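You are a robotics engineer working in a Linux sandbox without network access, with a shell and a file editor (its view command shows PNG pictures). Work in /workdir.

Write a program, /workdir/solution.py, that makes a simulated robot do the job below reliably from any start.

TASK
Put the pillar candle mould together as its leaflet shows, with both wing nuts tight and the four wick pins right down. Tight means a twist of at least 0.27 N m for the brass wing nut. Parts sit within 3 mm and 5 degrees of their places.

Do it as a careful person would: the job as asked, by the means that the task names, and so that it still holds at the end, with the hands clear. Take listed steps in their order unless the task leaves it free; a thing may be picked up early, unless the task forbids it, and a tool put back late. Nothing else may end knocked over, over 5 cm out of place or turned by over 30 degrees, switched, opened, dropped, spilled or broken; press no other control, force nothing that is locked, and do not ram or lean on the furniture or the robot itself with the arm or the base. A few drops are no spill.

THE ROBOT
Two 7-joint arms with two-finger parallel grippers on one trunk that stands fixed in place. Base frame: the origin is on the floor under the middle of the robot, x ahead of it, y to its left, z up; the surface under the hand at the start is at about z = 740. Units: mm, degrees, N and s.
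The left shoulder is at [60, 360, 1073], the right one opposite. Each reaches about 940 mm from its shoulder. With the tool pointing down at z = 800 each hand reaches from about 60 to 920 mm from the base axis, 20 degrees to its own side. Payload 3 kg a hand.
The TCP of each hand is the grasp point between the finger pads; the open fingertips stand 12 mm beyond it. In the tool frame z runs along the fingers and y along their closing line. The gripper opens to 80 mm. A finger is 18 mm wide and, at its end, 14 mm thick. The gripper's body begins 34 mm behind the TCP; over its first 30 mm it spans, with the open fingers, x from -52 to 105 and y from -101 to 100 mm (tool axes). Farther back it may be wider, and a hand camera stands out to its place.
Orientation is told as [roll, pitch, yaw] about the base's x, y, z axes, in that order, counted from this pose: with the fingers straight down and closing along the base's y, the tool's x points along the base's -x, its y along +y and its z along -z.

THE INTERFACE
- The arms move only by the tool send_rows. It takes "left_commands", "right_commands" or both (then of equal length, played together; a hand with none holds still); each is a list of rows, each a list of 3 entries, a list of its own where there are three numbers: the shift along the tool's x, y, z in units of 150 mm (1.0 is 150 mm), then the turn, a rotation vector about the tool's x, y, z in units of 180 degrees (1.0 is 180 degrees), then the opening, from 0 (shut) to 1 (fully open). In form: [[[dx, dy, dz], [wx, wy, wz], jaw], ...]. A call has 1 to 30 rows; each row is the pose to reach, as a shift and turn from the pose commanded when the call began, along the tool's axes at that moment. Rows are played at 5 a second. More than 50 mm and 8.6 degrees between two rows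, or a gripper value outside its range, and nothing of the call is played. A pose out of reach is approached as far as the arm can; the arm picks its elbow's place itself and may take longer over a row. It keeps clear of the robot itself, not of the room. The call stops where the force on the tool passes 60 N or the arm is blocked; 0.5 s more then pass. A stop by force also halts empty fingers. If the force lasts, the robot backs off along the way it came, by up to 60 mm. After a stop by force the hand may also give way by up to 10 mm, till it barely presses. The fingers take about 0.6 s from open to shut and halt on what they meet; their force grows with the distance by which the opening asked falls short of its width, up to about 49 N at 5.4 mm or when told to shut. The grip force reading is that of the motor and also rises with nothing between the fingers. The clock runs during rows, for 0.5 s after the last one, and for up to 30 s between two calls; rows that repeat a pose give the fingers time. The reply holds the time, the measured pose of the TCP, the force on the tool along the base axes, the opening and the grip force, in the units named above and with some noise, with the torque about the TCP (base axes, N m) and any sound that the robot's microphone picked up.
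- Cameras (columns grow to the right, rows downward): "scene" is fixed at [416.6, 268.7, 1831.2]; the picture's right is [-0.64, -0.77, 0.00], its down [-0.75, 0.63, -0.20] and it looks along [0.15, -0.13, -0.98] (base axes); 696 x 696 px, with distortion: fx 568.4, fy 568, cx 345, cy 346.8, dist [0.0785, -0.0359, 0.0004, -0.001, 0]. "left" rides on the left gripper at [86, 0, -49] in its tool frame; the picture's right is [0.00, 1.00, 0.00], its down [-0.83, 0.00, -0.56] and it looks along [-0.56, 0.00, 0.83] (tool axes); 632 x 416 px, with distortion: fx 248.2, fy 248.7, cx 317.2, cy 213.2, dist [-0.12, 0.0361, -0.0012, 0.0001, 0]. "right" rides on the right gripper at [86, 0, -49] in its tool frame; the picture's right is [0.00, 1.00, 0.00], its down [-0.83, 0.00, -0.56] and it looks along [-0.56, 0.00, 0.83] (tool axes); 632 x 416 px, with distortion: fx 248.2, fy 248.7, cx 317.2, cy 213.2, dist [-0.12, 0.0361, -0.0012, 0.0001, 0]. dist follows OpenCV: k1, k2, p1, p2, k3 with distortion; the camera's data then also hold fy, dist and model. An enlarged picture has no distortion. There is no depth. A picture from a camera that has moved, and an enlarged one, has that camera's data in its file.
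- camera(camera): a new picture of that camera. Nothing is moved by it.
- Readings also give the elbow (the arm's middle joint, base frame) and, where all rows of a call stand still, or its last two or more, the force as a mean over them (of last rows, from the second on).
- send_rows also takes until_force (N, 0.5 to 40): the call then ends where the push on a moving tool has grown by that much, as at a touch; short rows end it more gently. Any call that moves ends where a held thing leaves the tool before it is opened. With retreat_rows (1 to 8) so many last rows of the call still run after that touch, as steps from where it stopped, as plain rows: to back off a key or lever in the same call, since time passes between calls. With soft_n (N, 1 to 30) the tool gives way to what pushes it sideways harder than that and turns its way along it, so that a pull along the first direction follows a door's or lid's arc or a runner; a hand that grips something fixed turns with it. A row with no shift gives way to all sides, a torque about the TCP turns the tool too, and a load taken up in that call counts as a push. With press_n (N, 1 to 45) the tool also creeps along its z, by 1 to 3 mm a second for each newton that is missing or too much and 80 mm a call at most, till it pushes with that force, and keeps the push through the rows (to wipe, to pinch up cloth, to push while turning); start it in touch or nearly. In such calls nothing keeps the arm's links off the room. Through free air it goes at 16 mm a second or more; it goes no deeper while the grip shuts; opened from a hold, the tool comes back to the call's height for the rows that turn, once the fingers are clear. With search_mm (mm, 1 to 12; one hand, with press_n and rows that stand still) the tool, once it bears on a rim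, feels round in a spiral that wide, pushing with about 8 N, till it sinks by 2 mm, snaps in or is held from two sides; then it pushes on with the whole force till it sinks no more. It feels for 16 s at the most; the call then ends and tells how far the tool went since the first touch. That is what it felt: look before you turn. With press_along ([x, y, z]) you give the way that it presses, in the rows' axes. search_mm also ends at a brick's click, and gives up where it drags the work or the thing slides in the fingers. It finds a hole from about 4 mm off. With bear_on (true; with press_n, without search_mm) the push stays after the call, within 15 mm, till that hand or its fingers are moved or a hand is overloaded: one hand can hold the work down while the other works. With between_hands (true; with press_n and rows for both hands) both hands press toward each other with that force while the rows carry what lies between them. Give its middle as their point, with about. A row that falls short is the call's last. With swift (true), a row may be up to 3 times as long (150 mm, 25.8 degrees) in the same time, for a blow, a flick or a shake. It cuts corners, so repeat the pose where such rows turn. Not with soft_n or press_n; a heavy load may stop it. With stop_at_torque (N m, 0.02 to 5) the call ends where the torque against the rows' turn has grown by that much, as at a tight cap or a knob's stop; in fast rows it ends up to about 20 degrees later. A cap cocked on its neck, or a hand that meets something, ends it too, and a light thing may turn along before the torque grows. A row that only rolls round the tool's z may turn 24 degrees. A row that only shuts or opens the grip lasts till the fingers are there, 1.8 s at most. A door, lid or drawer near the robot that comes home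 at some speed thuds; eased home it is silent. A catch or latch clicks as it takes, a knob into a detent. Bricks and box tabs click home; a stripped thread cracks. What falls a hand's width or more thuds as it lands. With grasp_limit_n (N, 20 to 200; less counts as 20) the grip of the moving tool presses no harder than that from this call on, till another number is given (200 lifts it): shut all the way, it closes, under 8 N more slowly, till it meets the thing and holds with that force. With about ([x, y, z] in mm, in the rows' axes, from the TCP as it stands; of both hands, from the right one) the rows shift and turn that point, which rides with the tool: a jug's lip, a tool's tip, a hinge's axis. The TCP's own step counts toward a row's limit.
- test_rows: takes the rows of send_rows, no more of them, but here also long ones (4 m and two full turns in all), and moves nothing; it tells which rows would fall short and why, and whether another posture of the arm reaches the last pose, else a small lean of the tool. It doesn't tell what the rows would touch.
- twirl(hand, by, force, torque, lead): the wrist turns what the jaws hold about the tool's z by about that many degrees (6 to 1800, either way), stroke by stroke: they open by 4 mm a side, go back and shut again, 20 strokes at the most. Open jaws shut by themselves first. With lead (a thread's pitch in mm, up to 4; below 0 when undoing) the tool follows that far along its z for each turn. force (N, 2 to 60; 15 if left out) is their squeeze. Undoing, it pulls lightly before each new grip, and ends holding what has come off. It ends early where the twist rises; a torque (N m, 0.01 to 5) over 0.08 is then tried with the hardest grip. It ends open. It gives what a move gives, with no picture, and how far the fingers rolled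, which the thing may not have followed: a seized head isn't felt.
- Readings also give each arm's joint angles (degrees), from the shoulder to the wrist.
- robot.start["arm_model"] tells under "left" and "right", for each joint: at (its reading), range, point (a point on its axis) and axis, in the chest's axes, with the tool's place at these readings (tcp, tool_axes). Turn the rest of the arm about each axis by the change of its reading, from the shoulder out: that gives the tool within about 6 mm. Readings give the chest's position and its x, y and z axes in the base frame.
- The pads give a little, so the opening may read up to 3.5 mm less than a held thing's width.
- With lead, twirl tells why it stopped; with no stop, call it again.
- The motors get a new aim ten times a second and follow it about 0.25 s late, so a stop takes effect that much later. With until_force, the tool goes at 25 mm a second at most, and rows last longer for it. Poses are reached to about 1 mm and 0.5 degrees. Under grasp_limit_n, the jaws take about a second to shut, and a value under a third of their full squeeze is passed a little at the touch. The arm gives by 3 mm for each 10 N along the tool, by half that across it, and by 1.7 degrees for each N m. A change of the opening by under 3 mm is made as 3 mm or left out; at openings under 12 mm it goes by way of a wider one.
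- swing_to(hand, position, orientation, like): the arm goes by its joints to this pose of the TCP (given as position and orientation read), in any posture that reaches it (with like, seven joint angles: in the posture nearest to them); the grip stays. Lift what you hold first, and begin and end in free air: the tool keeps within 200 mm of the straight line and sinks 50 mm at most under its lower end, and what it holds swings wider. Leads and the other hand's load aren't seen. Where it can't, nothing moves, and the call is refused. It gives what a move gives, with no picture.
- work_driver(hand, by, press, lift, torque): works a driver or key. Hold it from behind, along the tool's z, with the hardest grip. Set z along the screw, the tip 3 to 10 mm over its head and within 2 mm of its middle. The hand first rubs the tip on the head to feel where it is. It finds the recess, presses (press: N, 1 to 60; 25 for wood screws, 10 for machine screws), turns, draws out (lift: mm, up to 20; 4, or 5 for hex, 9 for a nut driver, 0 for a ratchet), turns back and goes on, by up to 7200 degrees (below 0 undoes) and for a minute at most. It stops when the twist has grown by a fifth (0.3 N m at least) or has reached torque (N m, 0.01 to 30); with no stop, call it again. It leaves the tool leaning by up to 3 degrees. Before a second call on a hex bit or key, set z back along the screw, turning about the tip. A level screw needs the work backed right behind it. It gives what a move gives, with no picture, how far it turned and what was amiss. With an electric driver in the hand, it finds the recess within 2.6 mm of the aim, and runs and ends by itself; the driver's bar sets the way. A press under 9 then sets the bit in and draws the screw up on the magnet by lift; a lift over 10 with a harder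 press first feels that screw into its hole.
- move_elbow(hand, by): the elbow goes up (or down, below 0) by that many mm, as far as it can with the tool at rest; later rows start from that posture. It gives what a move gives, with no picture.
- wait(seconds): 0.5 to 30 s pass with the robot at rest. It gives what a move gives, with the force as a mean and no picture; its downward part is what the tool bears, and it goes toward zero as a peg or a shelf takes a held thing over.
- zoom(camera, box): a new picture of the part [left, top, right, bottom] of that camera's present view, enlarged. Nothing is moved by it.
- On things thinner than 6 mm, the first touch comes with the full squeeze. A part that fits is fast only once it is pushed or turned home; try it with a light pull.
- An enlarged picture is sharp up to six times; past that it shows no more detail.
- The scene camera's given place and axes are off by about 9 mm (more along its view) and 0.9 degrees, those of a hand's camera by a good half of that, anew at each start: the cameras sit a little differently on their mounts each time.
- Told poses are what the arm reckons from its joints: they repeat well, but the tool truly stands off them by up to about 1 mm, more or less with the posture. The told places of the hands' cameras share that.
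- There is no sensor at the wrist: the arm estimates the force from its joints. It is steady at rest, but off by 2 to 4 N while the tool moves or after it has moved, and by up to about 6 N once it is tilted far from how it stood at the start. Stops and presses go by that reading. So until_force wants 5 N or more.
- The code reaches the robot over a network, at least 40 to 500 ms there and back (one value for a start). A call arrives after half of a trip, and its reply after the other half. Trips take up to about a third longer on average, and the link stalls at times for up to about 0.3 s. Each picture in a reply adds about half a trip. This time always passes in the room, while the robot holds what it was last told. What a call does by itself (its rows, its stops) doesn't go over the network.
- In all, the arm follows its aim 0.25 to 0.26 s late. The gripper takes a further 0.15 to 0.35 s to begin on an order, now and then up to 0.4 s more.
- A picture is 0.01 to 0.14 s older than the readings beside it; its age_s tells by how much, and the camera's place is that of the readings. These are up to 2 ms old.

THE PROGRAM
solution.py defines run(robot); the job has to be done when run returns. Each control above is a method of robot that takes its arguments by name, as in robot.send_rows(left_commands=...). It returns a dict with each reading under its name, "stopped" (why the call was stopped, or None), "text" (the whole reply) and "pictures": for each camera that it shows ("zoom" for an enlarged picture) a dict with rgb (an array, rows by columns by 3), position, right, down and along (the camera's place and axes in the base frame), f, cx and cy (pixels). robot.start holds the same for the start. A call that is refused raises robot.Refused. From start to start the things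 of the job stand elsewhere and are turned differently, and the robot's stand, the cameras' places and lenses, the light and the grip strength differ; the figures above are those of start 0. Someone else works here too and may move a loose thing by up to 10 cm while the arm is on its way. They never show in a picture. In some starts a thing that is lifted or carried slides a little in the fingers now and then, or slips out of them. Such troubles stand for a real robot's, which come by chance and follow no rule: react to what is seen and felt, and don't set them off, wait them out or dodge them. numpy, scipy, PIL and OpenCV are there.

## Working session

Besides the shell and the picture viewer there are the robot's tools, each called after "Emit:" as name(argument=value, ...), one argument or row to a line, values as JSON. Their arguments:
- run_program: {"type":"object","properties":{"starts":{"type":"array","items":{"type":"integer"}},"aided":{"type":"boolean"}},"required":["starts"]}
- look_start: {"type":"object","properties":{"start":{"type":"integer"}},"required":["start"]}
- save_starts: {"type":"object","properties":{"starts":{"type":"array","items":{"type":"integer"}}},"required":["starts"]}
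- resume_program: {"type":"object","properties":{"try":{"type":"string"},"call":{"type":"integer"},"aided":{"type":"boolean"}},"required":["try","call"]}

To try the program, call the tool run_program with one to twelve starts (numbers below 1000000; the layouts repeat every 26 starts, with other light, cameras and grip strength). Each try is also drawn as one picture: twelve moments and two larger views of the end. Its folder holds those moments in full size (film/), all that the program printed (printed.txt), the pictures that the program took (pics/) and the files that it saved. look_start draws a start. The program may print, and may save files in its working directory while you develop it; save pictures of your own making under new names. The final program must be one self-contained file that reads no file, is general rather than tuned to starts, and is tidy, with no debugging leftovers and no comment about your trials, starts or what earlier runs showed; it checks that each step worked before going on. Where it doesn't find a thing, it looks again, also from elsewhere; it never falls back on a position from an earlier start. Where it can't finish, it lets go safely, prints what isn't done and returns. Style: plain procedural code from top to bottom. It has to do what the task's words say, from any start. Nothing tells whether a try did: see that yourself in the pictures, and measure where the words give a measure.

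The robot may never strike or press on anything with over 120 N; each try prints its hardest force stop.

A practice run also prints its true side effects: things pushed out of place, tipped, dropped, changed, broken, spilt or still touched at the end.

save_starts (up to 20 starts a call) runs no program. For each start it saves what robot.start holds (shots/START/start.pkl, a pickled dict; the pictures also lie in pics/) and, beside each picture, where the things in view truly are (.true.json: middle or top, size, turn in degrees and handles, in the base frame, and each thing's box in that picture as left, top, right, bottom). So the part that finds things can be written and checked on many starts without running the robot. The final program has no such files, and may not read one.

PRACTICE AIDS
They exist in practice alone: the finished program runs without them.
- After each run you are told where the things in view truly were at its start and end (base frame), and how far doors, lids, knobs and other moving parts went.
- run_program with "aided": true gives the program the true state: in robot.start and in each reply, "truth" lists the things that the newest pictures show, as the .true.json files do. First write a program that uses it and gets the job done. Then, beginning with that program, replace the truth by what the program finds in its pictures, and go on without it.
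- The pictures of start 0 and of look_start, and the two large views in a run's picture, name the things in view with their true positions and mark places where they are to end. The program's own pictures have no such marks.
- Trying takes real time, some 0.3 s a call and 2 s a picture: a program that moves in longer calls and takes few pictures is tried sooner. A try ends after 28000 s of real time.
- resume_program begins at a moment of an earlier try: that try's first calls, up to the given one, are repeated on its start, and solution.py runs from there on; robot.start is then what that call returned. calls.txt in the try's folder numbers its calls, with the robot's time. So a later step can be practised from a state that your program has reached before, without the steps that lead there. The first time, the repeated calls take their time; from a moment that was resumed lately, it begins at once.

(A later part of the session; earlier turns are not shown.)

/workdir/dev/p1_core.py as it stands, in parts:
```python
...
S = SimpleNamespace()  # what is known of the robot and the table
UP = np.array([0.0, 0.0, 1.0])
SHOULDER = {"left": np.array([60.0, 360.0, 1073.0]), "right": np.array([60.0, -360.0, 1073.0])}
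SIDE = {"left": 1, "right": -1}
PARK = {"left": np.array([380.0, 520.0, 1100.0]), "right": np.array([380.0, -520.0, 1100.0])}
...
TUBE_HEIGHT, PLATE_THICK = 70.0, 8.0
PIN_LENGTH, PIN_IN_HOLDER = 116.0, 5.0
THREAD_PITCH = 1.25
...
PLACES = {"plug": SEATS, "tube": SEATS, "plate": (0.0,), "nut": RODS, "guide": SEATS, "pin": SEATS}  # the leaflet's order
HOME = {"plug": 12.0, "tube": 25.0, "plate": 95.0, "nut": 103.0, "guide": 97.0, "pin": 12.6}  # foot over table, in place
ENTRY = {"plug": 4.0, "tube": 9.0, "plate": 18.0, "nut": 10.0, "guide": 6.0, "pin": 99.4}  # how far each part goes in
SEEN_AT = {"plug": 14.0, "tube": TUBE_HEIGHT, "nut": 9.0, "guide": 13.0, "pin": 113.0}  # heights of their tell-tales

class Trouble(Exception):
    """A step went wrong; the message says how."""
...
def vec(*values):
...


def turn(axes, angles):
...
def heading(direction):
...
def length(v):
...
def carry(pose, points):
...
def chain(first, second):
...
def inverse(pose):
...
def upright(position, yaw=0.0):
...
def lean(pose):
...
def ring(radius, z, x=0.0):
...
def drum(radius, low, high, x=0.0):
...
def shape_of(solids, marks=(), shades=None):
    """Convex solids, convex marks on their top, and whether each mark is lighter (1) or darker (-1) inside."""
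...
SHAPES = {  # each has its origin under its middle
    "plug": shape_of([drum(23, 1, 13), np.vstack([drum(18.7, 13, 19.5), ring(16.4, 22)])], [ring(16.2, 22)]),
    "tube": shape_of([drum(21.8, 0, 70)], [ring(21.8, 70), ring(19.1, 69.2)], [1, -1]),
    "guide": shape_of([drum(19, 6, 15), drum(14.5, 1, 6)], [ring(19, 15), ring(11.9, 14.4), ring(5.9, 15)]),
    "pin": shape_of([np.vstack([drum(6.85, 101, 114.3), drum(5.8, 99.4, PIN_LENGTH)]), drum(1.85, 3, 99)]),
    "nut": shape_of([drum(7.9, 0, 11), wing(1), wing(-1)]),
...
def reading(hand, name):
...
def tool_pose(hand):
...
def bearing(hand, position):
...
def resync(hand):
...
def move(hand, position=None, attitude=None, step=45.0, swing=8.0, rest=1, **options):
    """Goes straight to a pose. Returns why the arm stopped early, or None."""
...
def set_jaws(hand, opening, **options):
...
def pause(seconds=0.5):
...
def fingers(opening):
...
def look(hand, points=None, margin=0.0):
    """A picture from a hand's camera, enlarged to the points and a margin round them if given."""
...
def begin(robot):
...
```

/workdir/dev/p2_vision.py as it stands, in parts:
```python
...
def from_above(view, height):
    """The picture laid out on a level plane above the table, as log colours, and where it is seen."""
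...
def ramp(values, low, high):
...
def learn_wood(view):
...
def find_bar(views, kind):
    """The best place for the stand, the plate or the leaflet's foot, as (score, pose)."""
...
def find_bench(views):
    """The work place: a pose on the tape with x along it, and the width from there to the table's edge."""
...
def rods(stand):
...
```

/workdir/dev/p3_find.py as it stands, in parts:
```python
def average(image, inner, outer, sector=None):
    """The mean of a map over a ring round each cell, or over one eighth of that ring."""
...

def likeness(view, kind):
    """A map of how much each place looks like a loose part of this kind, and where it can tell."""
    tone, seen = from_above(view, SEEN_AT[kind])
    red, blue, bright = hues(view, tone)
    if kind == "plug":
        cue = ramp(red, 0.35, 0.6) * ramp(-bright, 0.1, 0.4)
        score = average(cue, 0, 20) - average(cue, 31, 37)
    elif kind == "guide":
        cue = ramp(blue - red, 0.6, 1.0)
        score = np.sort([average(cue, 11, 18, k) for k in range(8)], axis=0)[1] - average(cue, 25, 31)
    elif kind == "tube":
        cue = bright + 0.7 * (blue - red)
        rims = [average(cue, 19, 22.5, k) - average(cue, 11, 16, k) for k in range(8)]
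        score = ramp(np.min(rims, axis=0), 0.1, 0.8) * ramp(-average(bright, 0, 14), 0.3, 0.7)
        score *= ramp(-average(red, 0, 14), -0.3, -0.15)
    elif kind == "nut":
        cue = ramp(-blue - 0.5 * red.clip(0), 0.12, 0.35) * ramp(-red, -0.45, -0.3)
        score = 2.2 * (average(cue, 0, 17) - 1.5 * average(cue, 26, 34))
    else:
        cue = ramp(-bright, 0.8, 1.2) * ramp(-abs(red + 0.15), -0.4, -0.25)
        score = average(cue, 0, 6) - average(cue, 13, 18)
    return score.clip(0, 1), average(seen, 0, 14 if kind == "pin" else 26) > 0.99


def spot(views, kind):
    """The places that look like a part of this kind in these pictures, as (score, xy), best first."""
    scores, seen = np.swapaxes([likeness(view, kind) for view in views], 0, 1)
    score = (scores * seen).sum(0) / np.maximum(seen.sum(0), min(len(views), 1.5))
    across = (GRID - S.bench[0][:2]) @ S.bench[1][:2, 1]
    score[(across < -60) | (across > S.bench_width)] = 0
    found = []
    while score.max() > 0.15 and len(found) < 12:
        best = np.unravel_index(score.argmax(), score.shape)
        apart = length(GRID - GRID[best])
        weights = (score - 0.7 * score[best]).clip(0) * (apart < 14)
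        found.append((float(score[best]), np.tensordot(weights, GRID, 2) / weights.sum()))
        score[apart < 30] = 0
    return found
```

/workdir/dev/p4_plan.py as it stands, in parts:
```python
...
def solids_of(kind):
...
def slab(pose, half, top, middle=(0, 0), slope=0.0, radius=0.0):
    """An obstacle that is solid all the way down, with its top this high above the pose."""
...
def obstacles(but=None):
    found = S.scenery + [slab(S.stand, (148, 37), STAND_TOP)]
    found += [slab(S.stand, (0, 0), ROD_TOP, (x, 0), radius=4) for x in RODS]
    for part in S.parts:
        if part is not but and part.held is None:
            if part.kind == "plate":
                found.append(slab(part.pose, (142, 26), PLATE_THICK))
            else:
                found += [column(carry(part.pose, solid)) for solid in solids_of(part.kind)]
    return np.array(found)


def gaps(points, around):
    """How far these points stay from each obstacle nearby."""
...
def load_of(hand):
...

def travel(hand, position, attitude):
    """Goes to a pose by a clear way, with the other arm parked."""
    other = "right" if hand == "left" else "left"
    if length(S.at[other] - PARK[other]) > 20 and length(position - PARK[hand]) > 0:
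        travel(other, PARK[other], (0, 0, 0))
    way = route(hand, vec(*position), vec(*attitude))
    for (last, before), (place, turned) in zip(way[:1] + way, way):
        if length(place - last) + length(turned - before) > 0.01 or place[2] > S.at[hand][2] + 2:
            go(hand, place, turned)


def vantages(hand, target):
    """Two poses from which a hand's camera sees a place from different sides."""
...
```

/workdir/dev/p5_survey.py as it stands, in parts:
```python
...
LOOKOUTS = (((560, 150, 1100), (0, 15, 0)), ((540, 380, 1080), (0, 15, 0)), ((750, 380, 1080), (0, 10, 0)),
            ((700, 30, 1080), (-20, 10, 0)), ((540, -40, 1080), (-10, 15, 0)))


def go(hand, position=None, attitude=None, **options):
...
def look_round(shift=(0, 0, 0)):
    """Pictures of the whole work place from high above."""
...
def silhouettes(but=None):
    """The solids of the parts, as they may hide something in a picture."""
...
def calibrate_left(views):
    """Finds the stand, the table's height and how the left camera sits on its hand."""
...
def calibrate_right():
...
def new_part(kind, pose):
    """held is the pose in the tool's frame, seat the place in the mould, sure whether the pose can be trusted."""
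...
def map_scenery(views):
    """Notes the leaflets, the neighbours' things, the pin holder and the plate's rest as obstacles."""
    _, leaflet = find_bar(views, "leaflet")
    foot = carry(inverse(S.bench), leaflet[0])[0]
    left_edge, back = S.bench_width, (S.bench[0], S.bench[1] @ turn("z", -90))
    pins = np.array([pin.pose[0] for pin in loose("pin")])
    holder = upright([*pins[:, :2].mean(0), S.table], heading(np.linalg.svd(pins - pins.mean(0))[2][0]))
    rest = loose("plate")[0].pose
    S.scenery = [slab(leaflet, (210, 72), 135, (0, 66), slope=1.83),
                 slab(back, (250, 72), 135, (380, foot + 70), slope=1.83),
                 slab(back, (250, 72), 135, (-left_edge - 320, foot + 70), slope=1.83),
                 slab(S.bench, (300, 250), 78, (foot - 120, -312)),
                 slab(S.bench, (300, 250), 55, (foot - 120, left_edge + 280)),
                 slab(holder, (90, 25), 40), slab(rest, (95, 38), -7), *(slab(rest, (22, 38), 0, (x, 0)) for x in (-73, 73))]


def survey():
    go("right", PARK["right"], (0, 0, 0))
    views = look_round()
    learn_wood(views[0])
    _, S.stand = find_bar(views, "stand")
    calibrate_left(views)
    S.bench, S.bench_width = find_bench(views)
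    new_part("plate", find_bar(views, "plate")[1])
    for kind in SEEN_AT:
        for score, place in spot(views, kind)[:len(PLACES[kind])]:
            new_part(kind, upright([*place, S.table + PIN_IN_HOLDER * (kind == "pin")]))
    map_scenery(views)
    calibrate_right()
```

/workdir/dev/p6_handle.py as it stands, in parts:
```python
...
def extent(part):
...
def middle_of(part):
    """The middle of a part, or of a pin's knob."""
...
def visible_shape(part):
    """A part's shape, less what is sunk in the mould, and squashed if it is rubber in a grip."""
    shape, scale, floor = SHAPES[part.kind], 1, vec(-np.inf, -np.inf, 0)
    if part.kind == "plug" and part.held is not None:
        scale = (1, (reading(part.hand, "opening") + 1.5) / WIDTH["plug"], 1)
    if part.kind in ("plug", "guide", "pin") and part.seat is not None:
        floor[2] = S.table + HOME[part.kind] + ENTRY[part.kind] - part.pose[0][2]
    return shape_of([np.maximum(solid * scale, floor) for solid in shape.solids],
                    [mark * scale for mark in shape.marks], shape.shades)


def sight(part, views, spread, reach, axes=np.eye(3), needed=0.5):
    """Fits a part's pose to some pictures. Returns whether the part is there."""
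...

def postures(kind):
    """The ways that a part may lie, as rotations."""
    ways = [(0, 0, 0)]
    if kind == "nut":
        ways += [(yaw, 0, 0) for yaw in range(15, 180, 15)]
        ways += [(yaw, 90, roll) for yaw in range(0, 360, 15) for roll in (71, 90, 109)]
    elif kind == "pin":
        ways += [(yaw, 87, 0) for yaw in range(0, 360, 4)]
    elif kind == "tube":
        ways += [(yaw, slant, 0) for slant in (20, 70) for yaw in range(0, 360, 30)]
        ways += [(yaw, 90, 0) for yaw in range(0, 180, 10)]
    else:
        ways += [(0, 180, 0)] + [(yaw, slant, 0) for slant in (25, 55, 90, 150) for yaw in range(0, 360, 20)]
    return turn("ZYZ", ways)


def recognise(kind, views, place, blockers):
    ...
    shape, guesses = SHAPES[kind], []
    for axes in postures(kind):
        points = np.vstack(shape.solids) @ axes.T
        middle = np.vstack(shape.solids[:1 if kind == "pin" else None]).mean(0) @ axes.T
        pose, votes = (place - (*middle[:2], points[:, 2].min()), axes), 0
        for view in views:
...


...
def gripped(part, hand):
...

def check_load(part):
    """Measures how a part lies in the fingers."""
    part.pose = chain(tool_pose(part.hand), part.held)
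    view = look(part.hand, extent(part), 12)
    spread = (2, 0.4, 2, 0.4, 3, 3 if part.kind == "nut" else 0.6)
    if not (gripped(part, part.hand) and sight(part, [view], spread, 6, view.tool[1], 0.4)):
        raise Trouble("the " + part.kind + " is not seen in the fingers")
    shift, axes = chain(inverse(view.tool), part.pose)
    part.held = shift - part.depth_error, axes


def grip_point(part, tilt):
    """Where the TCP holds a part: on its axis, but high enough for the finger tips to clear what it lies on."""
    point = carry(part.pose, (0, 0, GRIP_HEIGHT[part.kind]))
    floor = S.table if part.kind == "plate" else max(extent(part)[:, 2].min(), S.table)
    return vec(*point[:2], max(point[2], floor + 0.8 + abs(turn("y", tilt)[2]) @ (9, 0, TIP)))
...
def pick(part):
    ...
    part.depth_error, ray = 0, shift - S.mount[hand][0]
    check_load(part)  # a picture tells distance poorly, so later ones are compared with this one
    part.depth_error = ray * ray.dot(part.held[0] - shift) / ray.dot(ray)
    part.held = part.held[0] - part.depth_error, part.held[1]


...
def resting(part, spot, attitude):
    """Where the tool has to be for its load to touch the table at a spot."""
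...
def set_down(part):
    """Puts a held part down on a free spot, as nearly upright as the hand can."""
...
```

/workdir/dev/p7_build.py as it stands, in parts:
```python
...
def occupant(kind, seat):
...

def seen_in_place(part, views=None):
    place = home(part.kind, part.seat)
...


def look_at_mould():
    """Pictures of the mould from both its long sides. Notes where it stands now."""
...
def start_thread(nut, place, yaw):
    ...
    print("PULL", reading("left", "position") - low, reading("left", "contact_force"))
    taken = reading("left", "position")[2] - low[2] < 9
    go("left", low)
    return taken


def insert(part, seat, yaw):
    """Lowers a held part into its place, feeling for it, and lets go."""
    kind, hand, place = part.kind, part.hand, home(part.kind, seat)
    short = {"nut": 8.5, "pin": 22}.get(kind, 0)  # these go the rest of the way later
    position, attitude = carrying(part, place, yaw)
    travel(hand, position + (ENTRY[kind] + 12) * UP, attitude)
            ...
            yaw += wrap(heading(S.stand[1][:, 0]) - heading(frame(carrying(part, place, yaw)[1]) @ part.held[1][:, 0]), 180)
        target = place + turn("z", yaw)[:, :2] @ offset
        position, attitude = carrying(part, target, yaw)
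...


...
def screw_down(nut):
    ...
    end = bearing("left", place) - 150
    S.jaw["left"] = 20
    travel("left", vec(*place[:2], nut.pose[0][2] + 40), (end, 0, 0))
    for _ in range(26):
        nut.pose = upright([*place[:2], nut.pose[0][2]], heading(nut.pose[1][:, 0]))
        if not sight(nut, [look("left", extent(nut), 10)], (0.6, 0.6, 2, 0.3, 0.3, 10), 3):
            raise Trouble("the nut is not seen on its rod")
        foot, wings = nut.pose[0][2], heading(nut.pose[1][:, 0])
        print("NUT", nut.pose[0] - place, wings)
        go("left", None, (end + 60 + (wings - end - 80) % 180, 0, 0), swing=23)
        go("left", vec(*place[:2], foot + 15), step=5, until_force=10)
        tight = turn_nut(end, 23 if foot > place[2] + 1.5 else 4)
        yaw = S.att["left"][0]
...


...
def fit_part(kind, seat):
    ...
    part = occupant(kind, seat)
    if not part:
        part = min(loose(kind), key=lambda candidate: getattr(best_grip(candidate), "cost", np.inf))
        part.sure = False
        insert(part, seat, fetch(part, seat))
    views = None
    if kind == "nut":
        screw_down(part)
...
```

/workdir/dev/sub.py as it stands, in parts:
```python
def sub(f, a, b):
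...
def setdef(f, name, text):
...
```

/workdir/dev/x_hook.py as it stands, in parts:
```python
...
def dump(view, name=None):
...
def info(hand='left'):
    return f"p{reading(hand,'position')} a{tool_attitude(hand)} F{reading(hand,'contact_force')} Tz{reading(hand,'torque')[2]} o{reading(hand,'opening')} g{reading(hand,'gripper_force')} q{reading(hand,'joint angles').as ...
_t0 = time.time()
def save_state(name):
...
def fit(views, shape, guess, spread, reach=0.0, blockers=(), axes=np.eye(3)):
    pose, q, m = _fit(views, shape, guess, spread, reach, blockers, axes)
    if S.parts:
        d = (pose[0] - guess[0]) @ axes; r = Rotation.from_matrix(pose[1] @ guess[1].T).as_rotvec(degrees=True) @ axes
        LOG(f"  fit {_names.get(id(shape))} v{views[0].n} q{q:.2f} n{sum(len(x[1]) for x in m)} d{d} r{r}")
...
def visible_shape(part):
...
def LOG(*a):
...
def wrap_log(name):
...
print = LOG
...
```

View /workdir/dev/m.png

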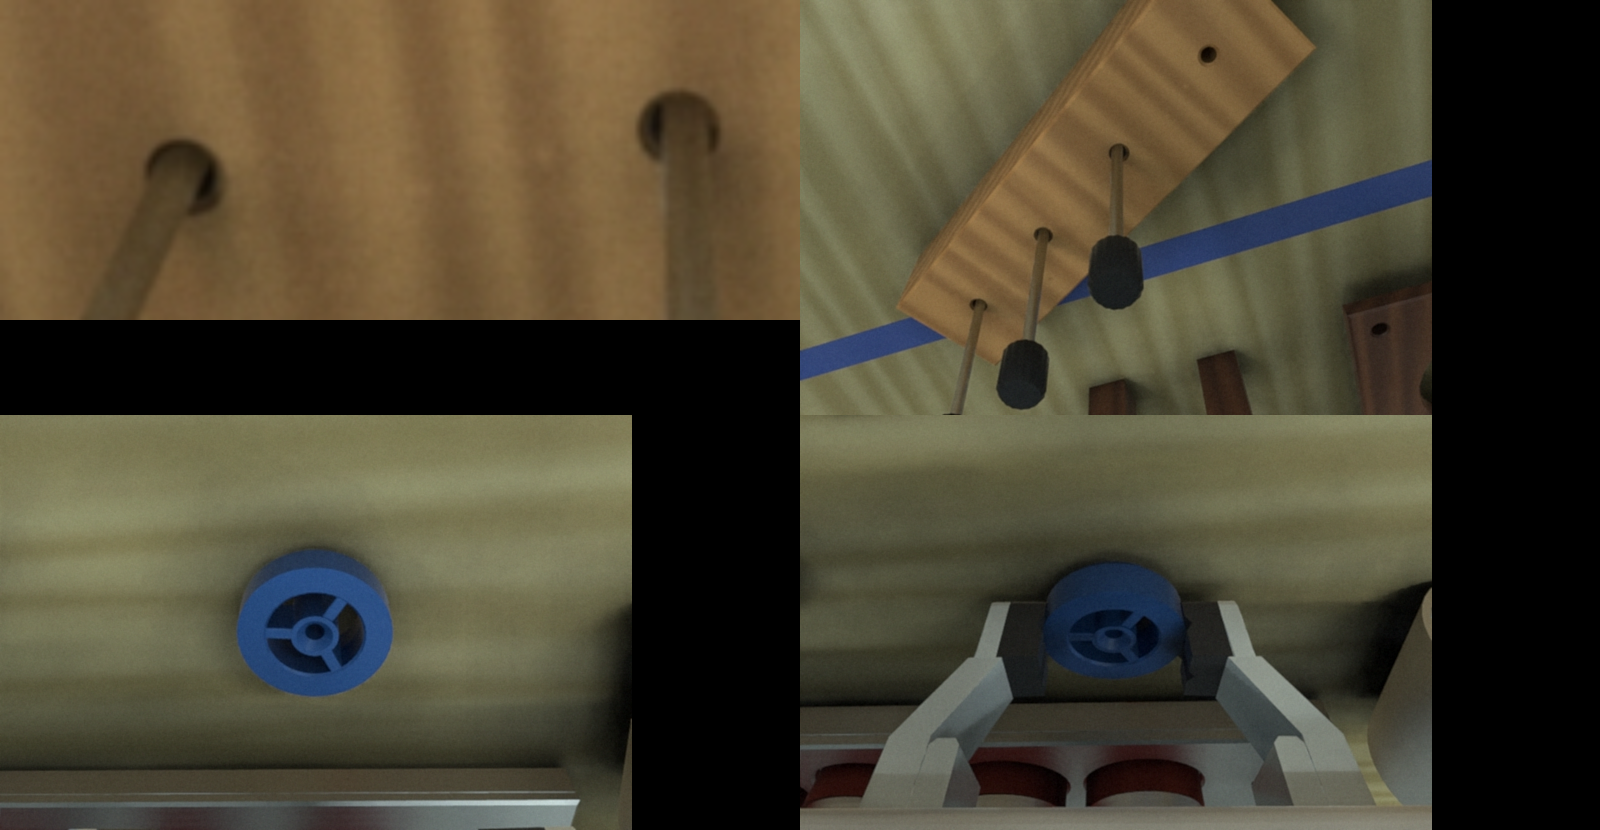

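```bash
cd /workdir/dev && cat > p8_main.py <<'E'


# ---------------------------------------------------------------- after a setback

def clear_hand(hand):
    """Puts down what a hand holds, opens it and lifts it."""
    pause()
    resync(hand)
    part = load_of(hand)
    if part:
        part.pose = chain(tool_pose(hand), part.held)
        if gripped(part, hand):
            try:
                return set_down(part)
            except Trouble as trouble:
                print("While putting down:", trouble)
                if gripped(part, hand):
                    move(hand, vec(*S.at[hand][:2], S.table + 8), until_force=8)
        part.held = None
    set_jaws(hand, min(reading(hand, "opening") + 8, 80))
    go(hand, vec(*S.at[hand][:2], max(S.at[hand][2], S.table + 170)), step=20)


def audit():
    """Checks the stand and the uppermost parts of the mould. Those that are not in place count as loose again."""
    try:
        views = look_at_mould()
    except Trouble:
        travel("left", *LOOKOUTS[0])
        shift_mould(find_bar(look_round(), "stand")[1])
        views = look_at_mould()
    for part in [part for part in S.parts if part.seat is not None]:
        hosts = [host_of(other.kind, other.seat) for other in S.parts if other.seat is not None]
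        if any(host is part for host in hosts) or part.kind == "tube" and occupant("plate", 0):
            continue
        part.sure = seen_in_place(part, views, 0 if part.done else LATER.get(part.kind, 0))
        if not part.sure:
            print("A", part.kind, "is not in its place.")
            part.seat, part.done = None, False


def strays(part, views):
    """The places that look like a lost part and where no other is known to be, the likeliest first."""
    if part.kind == "plate":
        part.pose = find_bar(views, "plate")[1]
        return [part.pose[0], vec(*part.pose[0][:2], S.table)]
    around, found = obstacles(part), []
    for floor in (0, 20, HOME["nut"]):
        for score, xy in spot(views, part.kind, floor) + spot(views, part.kind, floor, fallen=True):
            place = vec(*xy, S.table + floor)
            borne = floor == 0 or gaps(place[None] - 12 * UP, around).min() < 5
            if borne and gaps(place[None] + 14 * UP, around).min() > 0 and not taken(part, place):
                found.append((score - length(place - part.pose[0]) / 2000, place))
    places = []
    for _, place in sorted(found, key=lambda entry: -entry[0]):
        if all(length((place - other)[:2]) > 15 for other in places):
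            places.append(place)
    return places[:4]


def search(part):
    """Looks for a part where it was last, then all over the table from several places."""
    in_holder = part.kind == "pin" and part.hand is None
    if not in_holder:
        place = vec(*middle_of(part)[:2], max(extent(part)[:, 2].min(), S.table))
        while place[2] > S.table and gaps(place[None], obstacles(part)).min() > 2:
            place[2] -= 1
        if examine(part, place):
            return
    for shift in SHIFTS:
        S.jaw["left"] = 80
        travel("left", *LOOKOUTS[0])
        views = look_round(shift)
        if part.kind == "pin":
            for score, xy in spot(views, "pin"):
                if score > 0.4 and not taken(part, xy):
                    part.pose, part.hand = upright([*xy, S.table + PIN_IN_HOLDER]), None
                    return
        if any(examine(part, place) for place in strays(part, views)):
            return
    raise Trouble("a " + part.kind + " is nowhere to be seen")


def locate(part):
    """Finds a part whose pose is in doubt, and notes if it has come to lie in a place of the mould."""
    search(part)
    part.sure = True
    for kind, seat in open_places():
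        if kind == part.kind == open_places()[0][0] and not occupant(kind, seat) and sits_at(part, home(kind, seat), LATER.get(kind, 0)):
            part.seat = seat


def open_places():
    return [(kind, seat) for kind, seats in PLACES.items() for seat in seats if not getattr(occupant(kind, seat), "done", False)]


def assemble():
    """Fills the places in the leaflet's order, and looks everything over after a setback and at the end."""
    doubt, mishaps = False, 0
    while S.setbacks < 8 and mishaps < 25:
        try:
            if doubt or not open_places():
                for hand in SIDE:
                    clear_hand(hand)
                audit()
                if not open_places():
                    return
            for part in S.parts:
                if not part.sure:
                    locate(part)
            fit_part(*open_places()[0])
            doubt, S.setbacks = False, 0
        except (Trouble, S.robot.Refused) as trouble:
            print("Setback:", trouble)
            doubt, mishaps, S.setbacks = True, mishaps + 1, S.setbacks + 1


def run(robot):
    begin(robot)
    try:
        survey()
        assemble()
        for hand in SIDE:
            clear_hand(hand)
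            travel(hand, PARK[hand], (0, 0, 0))
    except (Trouble, robot.Refused) as trouble:
        print("Stopped:", trouble)
    missing = [kind for kind, _ in open_places()]
    print("Not done: " + ", ".join(missing) if missing else "The mould is put together.")
E
python3 - <<'E'
from sub import *
sub('p1_core.py','SEEN_AT = {','''LATER = {"nut": 8.5, "pin": 22.0}  # these are let go so far short, then screwed or pressed home
HOST = {"tube": "plug", "nut": "plate", "guide": "plate", "pin": "guide"}
FALLEN_AT = {"plug": 23.0, "tube": 25.0, "nut": 6.0, "guide": 17.0, "pin": 7.0}
SEEN_AT = {''')
sub('p1_core.py','"guide": 97.0, "pin": 12.6}','"guide": 97.4, "pin": 13.0}')
sub('p1_core.py','drum(19, 6, 15), drum(14.5, 1, 6)], [ring(19, 15), ring(11.9, 14.4), ring(5.9, 15)]','drum(19.1, 6, 15.1), drum(14.5, 1, 6)], [ring(19.1, 15.1), ring(11.9, 14.5), ring(6, 15.1)]')
sub('p1_core.py','PIN_LENGTH, PIN_IN_HOLDER = 116.0, 5.0','PIN_LENGTH, PIN_IN_HOLDER, HOLDER_TOP = 116.0, 5.0, 40.0')
sub('p5_survey.py','slab(holder, (90, 25), 40)','slab(holder, (90, 25), HOLDER_TOP)')
sub('p3_find.py','''def likeness(view, kind):''','''def likeness(view, kind, floor, fallen):''')
sub('p3_find.py','from_above(view, SEEN_AT[kind])','from_above(view, floor + (FALLEN_AT if fallen else SEEN_AT)[kind])')
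sub('p3_find.py','''    elif kind == "guide":
''','''    elif kind == "guide" and fallen:
        cue = ramp(blue - red, 0.6, 1.0)
        score = average(cue, 0, 15) - np.max([average(cue, 28, 34, k) for k in range(8)], axis=0)
    elif kind == "tube" and fallen:
        cue = ramp(blue - red, 0.12, 0.28) * ramp(bright, -0.7, -0.4)
        score = average(cue, 0, 27) - average(cue, 46, 54)
    elif kind == "guide":
''')
sub('p3_find.py','def spot(views, kind):','def spot(views, kind, floor=0, fallen=False):')
sub('p3_find.py','likeness(view, kind) for','likeness(view, kind, floor, fallen) for')
sub('p4_plan.py','''def travel(hand''','''def raise_elbow(hand):
    """Brings the elbow back up if it has wandered to one side."""
    sideways = (reading(hand, "elbow") - SHOULDER[hand]) @ turn("z", bearing(hand, S.at[hand]))[:, 1]
    if abs(sideways) > 140 and abs(S.att[hand][1]) < 12:
        S.reply = S.robot.move_elbow(hand=hand, by=150)
        resync(hand)


def travel(hand''')
sub('p4_plan.py','''            go(hand, place, turned)
''','''            go(hand, place, turned)
        if place is way[0][0] and not load_of(hand):
            raise_elbow(hand)
''')
sub('p5_survey.py','''((540, -40, 1080), (-10, 15, 0)))
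''','''((540, -40, 1080), (-10, 15, 0)))
SHIFTS = ((0, 0, 0), (-70, 60, -20), (20, -50, -20))  # of the lookouts, for further looks
''')
setdef('p5_survey.py','survey','''
def survey():
    go("right", PARK["right"], (0, 0, 0))
    views = []
    for shift in SHIFTS:
        views += look_round(shift)
        learn_wood(views[0])
        if "left" not in S.calibrated:
            score, S.stand = find_bar(views, "stand")
            print("SCORE stand", score)
            if score < 0.4:
                continue
            calibrate_left(views)
        S.bench, S.bench_width = find_bench(views)
        found = [("plate", *find_bar(views, "plate"))]
        for kind in SEEN_AT:
            for score, xy in spot(views, kind)[:len(PLACES[kind])]:
                found.append((kind, score, upright([*xy, S.table + PIN_IN_HOLDER * (kind == "pin")])))
            print("SCORE", kind, [(round(s, 2), p.round().tolist()) for s, p in spot(views, kind)[:len(PLACES[kind]) + 1]])
        print("SCORE plate", found[0][1], found[0][2][0])
        if sum(score > 0.25 for _, score, _ in found) == sum(map(len, PLACES.values())):
            for kind, _, pose in found:
                new_part(kind, pose)
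            map_scenery(views)
            return calibrate_right()
    raise Trouble("not all parts of the mould are to be seen")
''')
sub('p6_handle.py','''    return shape_of([np.maximum(solid * scale, floor) for solid in shape.solids],
''','''    elif part.kind == "pin" and part.hand is None:
        floor[2] = HOLDER_TOP - PIN_IN_HOLDER
        shape = shape_of(shape.solids + [ring(3.6, 0)])
    return shape_of([np.maximum(solid * scale, floor) for solid in shape.solids],
''')
sub('p6_handle.py','less what is sunk in the mould,','less what is sunk in the mould or the holder,')
sub('p6_handle.py','''def postures(kind):
    """The ways that a part may lie, as rotations."""
    ways = [(0, 0, 0)]
    if kind == "nut":''','''def postures(kind):
    """The ways that a part may lie, as rotations."""
    ways = [(0, 0, 0)]
    if kind == "plate":
        ways += [(yaw, 0, 0) for yaw in range(-178, 0, 2)]
    elif kind == "nut":''')
sub('p6_handle.py','''        points = np.vstack(shape.solids) @ axes.T
        middle = np.vstack(shape.solids[:1 if''','''        points = np.vstack(solids_of(kind)) @ axes.T
        middle = np.vstack(solids_of(kind)[:1 if''')
setdef('p6_handle.py','examine','''
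def taken(part, place):
    """Whether another part of the same kind is known to be at a place."""
    return any(other.kind == part.kind and other is not part and other.sure
               and length(middle_of(other)[:2] - place[:2]) < 20 for other in S.parts)


def examine(part, place):
    """Looks closely at a place from two sides. Returns whether the part is there, in whatever posture."""
    views, target = [], place + 12 * UP
    for vantage in vantages("left", target):
        S.jaw["left"] = 80
        travel("left", vantage.position, vantage.attitude)
        views.append(look("left", target, {"plate": 160, "pin": 120}.get(part.kind, 75)))
    quality, pose = recognise(part.kind, views, place, rods(S.stand))
    print("EXAMINE", part.kind, quality, pose[0], lean(pose))
    if quality < 0.6 or taken(part, middle_of(SimpleNamespace(kind=part.kind, pose=pose))):
        return False
    part.pose = pose
    return True
''')
setdef('p6_handle.py','check_load','''
def check_load(part):
    """Measures how a part lies in the fingers. Returns the picture, or None if the part is not made out."""
    part.pose = chain(tool_pose(part.hand), part.held)
    if not gripped(part, part.hand):
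        raise Trouble("the " + part.kind + " has left the fingers")
    view = look(part.hand, extent(part), 12)
    spread = vec(2, 0.4, 2, 0.4, 1 if part.kind == "pin" else 3, 3 if part.kind == "nut" else 0.6)
    for slack, needed in ((1, 0.6), (3, 0.4)):
        if sight(part, [view], spread * slack, 6 * slack, view.tool[1], needed):
            shift, axes = chain(inverse(view.tool), part.pose)
            part.held = shift - part.depth_error, axes
            return view
    return None
''')
sub('p6_handle.py','''    check_load(part)  # a picture tells distance poorly, so later ones are compared with this one
    part.depth_error = ray * ray.dot(part.held[0] - shift) / ray.dot(ray)
    part.held = part.held[0] - part.depth_error, part.held[1]
''','''    if part.kind != "pin" and check_load(part):  # a picture tells distance poorly, so later ones go by this one
        part.depth_error = ray * ray.dot(part.held[0] - shift) / ray.dot(ray)
        part.held = part.held[0] - part.depth_error, part.held[1]
''')
sub('p6_handle.py','''    check_load(part)
    go(hand, resting(part, spot, attitude) - 0.7 * UP, step=4)
''','''    if check_load(part):
        go(hand, resting(part, spot, attitude) - 0.7 * UP, step=4)
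    else:
        move(hand, resting(part, spot, attitude) - 8 * UP, step=3, until_force=7)
''')
setdef('p7_build.py','home','''
def host_of(kind, seat):
    """The part that receives this one; None where the stand does."""
    return occupant(HOST.get(kind), 0 if HOST.get(kind) == "plate" else seat)


def home(kind, seat):
    """Where a part's foot belongs: centred on what receives it."""
    host, centre = host_of(kind, seat), carry(S.stand, (seat, 0, 0))
    if host and kind != "nut":
        centre = carry(host.pose, (seat * (kind == "guide"), 0, 0))
    return vec(*centre[:2], S.table + HOME[kind])
''')
setdef('p7_build.py','seen_in_place','''
def sits_at(part, place, short):
    off = part.pose[0] - place
    return length(off - np.clip(off[2], 0, short) * UP) < 2.8 and lean(part.pose) < 4


def seen_in_place(part, views=None, short=0.0):
    """Whether a part is seen in its place in the mould, or at most that much short of it."""
    place, nut = home(part.kind, part.seat), part.kind == "nut"
    guess = upright(place + np.clip(part.pose[0][2] - place[2], 0, short) * UP, heading((part.pose if nut else S.stand)[1][:, 0]))
    spread = (0.7, 0.7, 2, 0.3, 0.3, 10) if nut else (1.5, 1.5, 0.3 + short / 4, 0.7, 0.7, 1)
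    for angle in range(0, 180 if nut else 1, 20):
        part.pose = chain(guess, upright((0, 0, 0), angle))
        views = views or [look(part.hand, extent(part), 15)]
        if sight(part, views, spread, 3 + short / 3, needed=0.6 if nut else 0.5):
            return sits_at(part, place, short)
    return False


def shift_mould(pose):
    for part in S.parts:
        if part.seat is not None:
            part.pose = chain(pose, chain(inverse(S.stand), part.pose))
    S.stand = pose
''')
sub('p7_build.py','''        for part in S.parts:
            if part.seat is not None:
                part.pose = chain(pose, chain(inverse(S.stand), part.pose))
        S.stand = pose
    return views''','''        shift_mould(pose)
    return views''')
sub('p7_build.py','''def insert(part''','''def arm_error(part, seat, view):
    """How far off its known place the mould appears from the arm's present posture."""
    host = host_of(part.kind, seat)
    shape, pose = (visible_shape(host), host.pose) if host else (SHAPES["stand"], S.stand)
    blockers = [piece for piece in rods(S.stand) + silhouettes(host) if piece[:, 2].max() > pose[0][2] + 12]
    seen, quality, _ = fit([view], shape, pose, (0.3, 0.3, 0.01, 0.01, 0.01, 0.01), 0, blockers)
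    print("ARM", seen[0] - pose[0], quality)
    return (seen[0] - pose[0]) * (quality > 0.6 and length(seen[0] - pose[0]) < 2)


def insert(part''')
sub('p7_build.py','''    short = {"nut": 8.5, "pin": 22}.get(kind, 0)  # these go the rest of the way later
''','''    short = LATER.get(kind, 0)
''')
sub('p7_build.py','''        check_load(part)
        if kind == "plate":''','''        view = check_load(part)
        if not view:
            raise Trouble("the " + kind + " is not made out in the fingers")
        if kind == "plate":''')
sub('p7_build.py','target = place + turn("z", yaw)','target = place + arm_error(part, seat, view) + turn("z", yaw)')
sub('p7_build.py','''        nut.pose = upright([*place[:2], nut.pose[0][2]], heading(nut.pose[1][:, 0]))
        if not sight(nut, [look("left", extent(nut), 10)], (0.6, 0.6, 2, 0.3, 0.3, 10), 3):
''','''        if not seen_in_place(nut, None, LATER["nut"]):
''')
sub('p7_build.py','''    S.jaw["left"] = 20
''','''    nut.hand, S.jaw["left"] = "left", 20
''')
sub('p7_build.py','''0, 0), swing=23)
''','''0, 0), swing=23)
        raise_elbow("left")
''')
sub('p7_build.py','''    taken = reading("left", "position")[2] - low[2] < 9
    go("left", low)
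    return taken''','''    rise = reading("left", "position")[2] - low[2]
    go("left", low)
    return rise < 9''')
sub('p7_build.py','''    if not part:
        part = min(''','''    views = look_at_mould() if part and kind not in LATER else None
    if not part:
        part = min(''')
sub('p7_build.py','''    views = None
    if kind == "nut":''','''    if kind == "nut":''')
sub('x_hook.py',''' t{S.reply['clock']} T''',''' E{((reading(hand, "elbow") - SHOULDER[hand]) @ turn("z", bearing(hand, S.at[hand]))[:, 1]):.0f} t{S.reply['clock']} T''')
sub('x_hook.py','''    if S.parts:
''','''    if S.parts and not _quiet:
''')
open('x_hook.py','a').write('''_quiet = []
_rec = recognise
def recognise(kind, views, place, blockers):
    _quiet.append(1); q, pose = _rec(kind, views, place, blockers); _quiet.pop()
    for v in views:
        pickle.dump((kind, pose, None, 0, list(blockers), None, pose, q, SHAPES[kind]), open(f'f{v.n:03d}_{kind}_{len(_log)}.pkl', 'wb'))
    LOG(f"  recognise {kind} v{[v.n for v in views]} at {place}")
    return q, pose
for _f in 'pick set_down insert screw_down press_down look_at_mould examine search audit clear_hand calibrate_right'.split(): wrap_log(_f)
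_fp = fit_part
def fit_part(kind, seat):
    if seat == PLACES[kind][0]: save_state(kind)
    LOG(f"=== {kind} {seat} t{S.reply['clock']} T{time.time()-_t0:.0f}")
    _fp(kind, seat)
_run = run
def run(robot):
    try:
        _run(robot)
    finally:
        save_state('end')
''')
E
cat > x_run.py <<'E'
_sd = screw_down
def screw_down(nut):
    global TIGHT
    TIGHT = 0.85 if nut.seat < 0 and not S.setbacks else 0.42
    _sd(nut)
E
./mk.sh x_hook.py x_run.py; rm -rf ../runs/0{09,1?}_start0/*.pkl; df -h /workdir | tail -1
```

```text
/dev/vda        252G  1.8G   80G   3% /
```

Emit:
run_program(
  starts=[1,2,4,10],
)

```text
start 1: the program ran to its end; ended at 1176 s after 726 calls; force stops 0; side effects: none; picture: runs/036_start1/film.png
truly, at the start (base frame, mm): mould stand middle [649.0, 65.0, 795.0], turned -94.0 degrees; red tip plug middle [519.0, 1.0, 749.0], turned -25.0 degrees; mould tube middle [551.0, 441.0, 773.0], turned 123.0 degrees; blue pin guide middle [519.0, -144.0, 746.0], turned 104.0 degrees; wick pin middle [595.0, -163.0, 802.0], turned -87.0 degrees; red tip plug middle [613.0, 299.0, 749.0], turned 154.0 degrees; mould tube middle [369.0, 282.0, 773.0], turned 12.0 degrees; blue pin guide middle [460.0, 221.0, 746.0], turned 20.0 degrees; wick pin middle [637.0, -161.0, 802.0], turned -87.0 degrees; red tip plug middle [452.0, 344.0, 749.0], turned -96.0 degrees; mould tube middle [737.0, 335.0, 773.0], turned 136.0 degrees; blue pin guide middle [856.0, -197.0, 746.0], turned 101.0 degrees; wick pin middle [681.0, -156.0, 802.0], turned -87.0 degrees; red tip plug middle [915.0, 386.0, 749.0], turned -30.0 degrees; mould tube middle [691.0, 415.0, 773.0], turned 8.0 degrees; blue pin guide middle [759.0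, -238.0, 746.0], turned 29.0 degrees
truly, at the end (base frame, mm): mould stand middle [649.0, 65.0, 795.0], turned -94.0 degrees; red tip plug middle [653.0, 146.0, 761.0], turned -81.0 degrees; mould tube middle [650.0, 92.0, 798.0], turned 126.0 degrees; blue pin guide middle [519.0, -144.0, 746.0], turned 104.0 degrees; wick pin middle [595.0, -163.0, 802.0], turned -87.0 degrees; red tip plug middle [650.0, 92.0, 761.0], turned 133.0 degrees; mould tube middle [643.0, -16.0, 798.0], turned 62.0 degrees; blue pin guide middle [460.0, 221.0, 746.0], turned 20.0 degrees; wick pin middle [637.0, -161.0, 802.0], turned -87.0 degrees; red tip plug middle [647.0, 39.0, 763.0], turned -95.0 degrees; mould tube middle [647.0, 38.0, 800.0], turned 148.0 degrees; blue pin guide middle [856.0, -197.0, 746.0], turned 101.0 degrees; wick pin middle [681.0, -156.0, 802.0], turned -87.0 degrees; red tip plug middle [643.0, -16.0, 761.0], turned 7.0 degrees; mould tube middle [654.0, 145.0, 798.0], turned 13.0 degrees; blue pin guide middle [759.0, -238.0, 746.0], turned 29.0 degrees

start 2: the program ran to its end; ended at 1022 s after 623 calls; force stops 0; side effects: none; picture: runs/036_start2/film.png
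truly, at the start (base frame, mm): mould stand middle [640.0, 180.0, 787.0], turned -88.0 degrees; red tip plug middle [374.0, 462.0, 741.0], turned 76.0 degrees; mould tube middle [609.0, 386.0, 765.0], turned -72.0 degrees; blue pin guide middle [630.0, -53.0, 737.0], turned 120.0 degrees; wick pin middle [745.0, -163.0, 794.0], turned -60.0 degrees; red tip plug middle [443.0, 203.0, 741.0], turned -95.0 degrees; mould tube middle [519.0, 392.0, 765.0], turned -166.0 degrees; blue pin guide middle [486.0, -124.0, 737.0], turned 105.0 degrees; wick pin middle [782.0, -141.0, 794.0], turned -60.0 degrees; red tip plug middle [366.0, 233.0, 741.0], turned 142.0 degrees; mould tube middle [697.0, 381.0, 765.0], turned 75.0 degrees; blue pin guide middle [565.0, 63.0, 737.0], turned 72.0 degrees; wick pin middle [819.0, -118.0, 794.0], turned -60.0 degrees; red tip plug middle [741.0, 489.0, 741.0], turned -40.0 degrees; mould tube middle [815.0, 448.0, 765.0], turned 0.0 degrees; blue pin guide middle [768.0, -10.0, 737.0], turned -173.0 degrees
truly, at the end (base frame, mm): mould stand middle [600.0, 185.0, 787.0], turned -106.0 degrees; red tip plug middle [577.0, 106.0, 753.0], turned 55.0 degrees; mould tube middle [607.0, 211.0, 790.0], turned -82.0 degrees; blue pin guide middle [630.0, -53.0, 737.0], turned 120.0 degrees; wick pin middle [745.0, -163.0, 794.0], turned -60.0 degrees; red tip plug middle [607.0, 211.0, 753.0], turned -121.0 degrees; mould tube middle [622.0, 262.0, 790.0], turned 177.0 degrees; blue pin guide middle [486.0, -125.0, 737.0], turned 105.0 degrees; wick pin middle [782.0, -141.0, 794.0], turned -60.0 degrees; red tip plug middle [621.0, 263.0, 753.0], turned -121.0 degrees; mould tube middle [578.0, 106.0, 790.0], turned 46.0 degrees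; blue pin guide middle [511.0, 75.0, 737.0], turned 74.0 degrees; wick pin middle [819.0, -118.0, 794.0], turned -60.0 degrees; red tip plug middle [593.0, 158.0, 753.0], turned -96.0 degrees; mould tube middle [593.0, 158.0, 790.0], turned -20.0 degrees; blue pin guide middle [768.0, -10.0, 737.0], turned -173.0 degrees

start 4: the program ran to its end; ended at 880 s after 580 calls; force stops 0; side effects: none; picture: runs/036_start4/film.png
truly, at the start (base frame, mm): mould stand middle [679.0, 65.0, 801.0], turned -101.0 degrees; red tip plug middle [697.0, 380.0, 756.0], turned 81.0 degrees; mould tube middle [494.0, 201.0, 780.0], turned 99.0 degrees; blue pin guide middle [564.0, 4.0, 752.0], turned -167.0 degrees; wick pin middle [611.0, -234.0, 809.0], turned -106.0 degrees; red tip plug middle [524.0, 443.0, 756.0], turned -127.0 degrees; mould tube middle [774.0, 329.0, 780.0], turned 51.0 degrees; blue pin guide middle [454.0, -125.0, 752.0], turned -80.0 degrees; wick pin middle [651.0, -245.0, 809.0], turned -106.0 degrees; red tip plug middle [589.0, 270.0, 756.0], turned 11.0 degrees; mould tube middle [451.0, 298.0, 780.0], turned 27.0 degrees; blue pin guide middle [848.0, -195.0, 752.0], turned -124.0 degrees; wick pin middle [694.0, -256.0, 809.0], turned -106.0 degrees; red tip plug middle [845.0, 273.0, 756.0], turned -93.0 degrees; mould tube middle [859.0, 357.0, 780.0], turned 148.0 degrees; blue pin guide middle [774.0, -166.0, 752.0], turned 38.0 degrees
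truly, at the end (base frame, mm): mould stand middle [679.0, 65.0, 801.0], turned -101.0 degrees; red tip plug middle [684.0, 90.0, 768.0], turned 61.0 degrees; mould tube middle [674.0, 37.0, 805.0], turned 97.0 degrees; blue pin guide middle [564.0, 4.0, 752.0], turned -167.0 degrees; wick pin middle [611.0, -234.0, 809.0], turned -106.0 degrees; red tip plug middle [665.0, -15.0, 768.0], turned -168.0 degrees; mould tube middle [695.0, 144.0, 805.0], turned 70.0 degrees; blue pin guide middle [454.0, -125.0, 752.0], turned -80.0 degrees; wick pin middle [651.0, -245.0, 809.0], turned -106.0 degrees; red tip plug middle [695.0, 145.0, 768.0], turned 159.0 degrees; mould tube middle [685.0, 90.0, 805.0], turned 33.0 degrees; blue pin guide middle [848.0, -195.0, 752.0], turned -124.0 degrees; wick pin middle [694.0, -256.0, 809.0], turned -106.0 degrees; red tip plug middle [673.0, 38.0, 768.0], turned -147.0 degrees; mould tube middle [664.0, -15.0, 805.0], turned -45.0 degrees; blue pin guide middle [774.0, -166.0, 752.0], turned 38.0 degrees

start 10: the program ran to its end; ended at 544 s after 329 calls; force stops 0; side effects: none; picture: runs/036_start10/film.png
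truly, at the start (base frame, mm): mould stand middle [667.0, 142.0, 803.0], turned -90.0 degrees; red tip plug middle [549.0, 311.0, 758.0], turned -131.0 degrees; mould tube middle [705.0, 446.0, 782.0], turned 160.0 degrees; blue pin guide middle [735.0, -87.0, 754.0], turned 2.0 degrees; wick pin middle [536.0, -147.0, 811.0], turned -79.0 degrees; red tip plug middle [578.0, 412.0, 758.0], turned 27.0 degrees; mould tube middle [435.0, 301.0, 782.0], turned -25.0 degrees; blue pin guide middle [603.0, -244.0, 754.0], turned 172.0 degrees; wick pin middle [577.0, -138.0, 811.0], turned -79.0 degrees; red tip plug middle [497.0, 125.0, 758.0], turned 90.0 degrees; mould tube middle [771.0, 304.0, 782.0], turned 103.0 degrees; blue pin guide middle [852.0, -180.0, 754.0], turned -167.0 degrees; wick pin middle [620.0, -128.0, 811.0], turned -79.0 degrees; red tip plug middle [934.0, 414.0, 758.0], turned 86.0 degrees; mould tube middle [784.0, 395.0, 782.0], turned 54.0 degrees; blue pin guide middle [807.0, -82.0, 754.0], turned 6.0 degrees
truly, at the end (base frame, mm): mould stand middle [667.0, 142.0, 803.0], turned -90.0 degrees; red tip plug middle [667.0, 115.0, 770.0], turned -107.0 degrees; mould tube middle [705.0, 446.0, 782.0], turned 160.0 degrees; blue pin guide middle [735.0, -87.0, 754.0], turned 2.0 degrees; wick pin middle [536.0, -147.0, 811.0], turned -79.0 degrees; red tip plug middle [668.0, 223.0, 770.0], turned -66.0 degrees; mould tube middle [435.0, 301.0, 782.0], turned -25.0 degrees; blue pin guide middle [603.0, -244.0, 754.0], turned 172.0 degrees; wick pin middle [577.0, -138.0, 811.0], turned -79.0 degrees; red tip plug middle [667.0, 169.0, 772.0], turned 93.0 degrees; mould tube middle [771.0, 304.0, 782.0], turned 103.0 degrees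; blue pin guide middle [852.0, -180.0, 754.0], turned -167.0 degrees; wick pin middle [620.0, -128.0, 811.0], turned -79.0 degrees; red tip plug middle [934.0, 414.0, 758.0], turned 86.0 degrees; mould tube middle [784.0, 395.0, 782.0], turned 54.0 degrees; blue pin guide middle [807.0, -82.0, 754.0], turned 6.0 degrees
```

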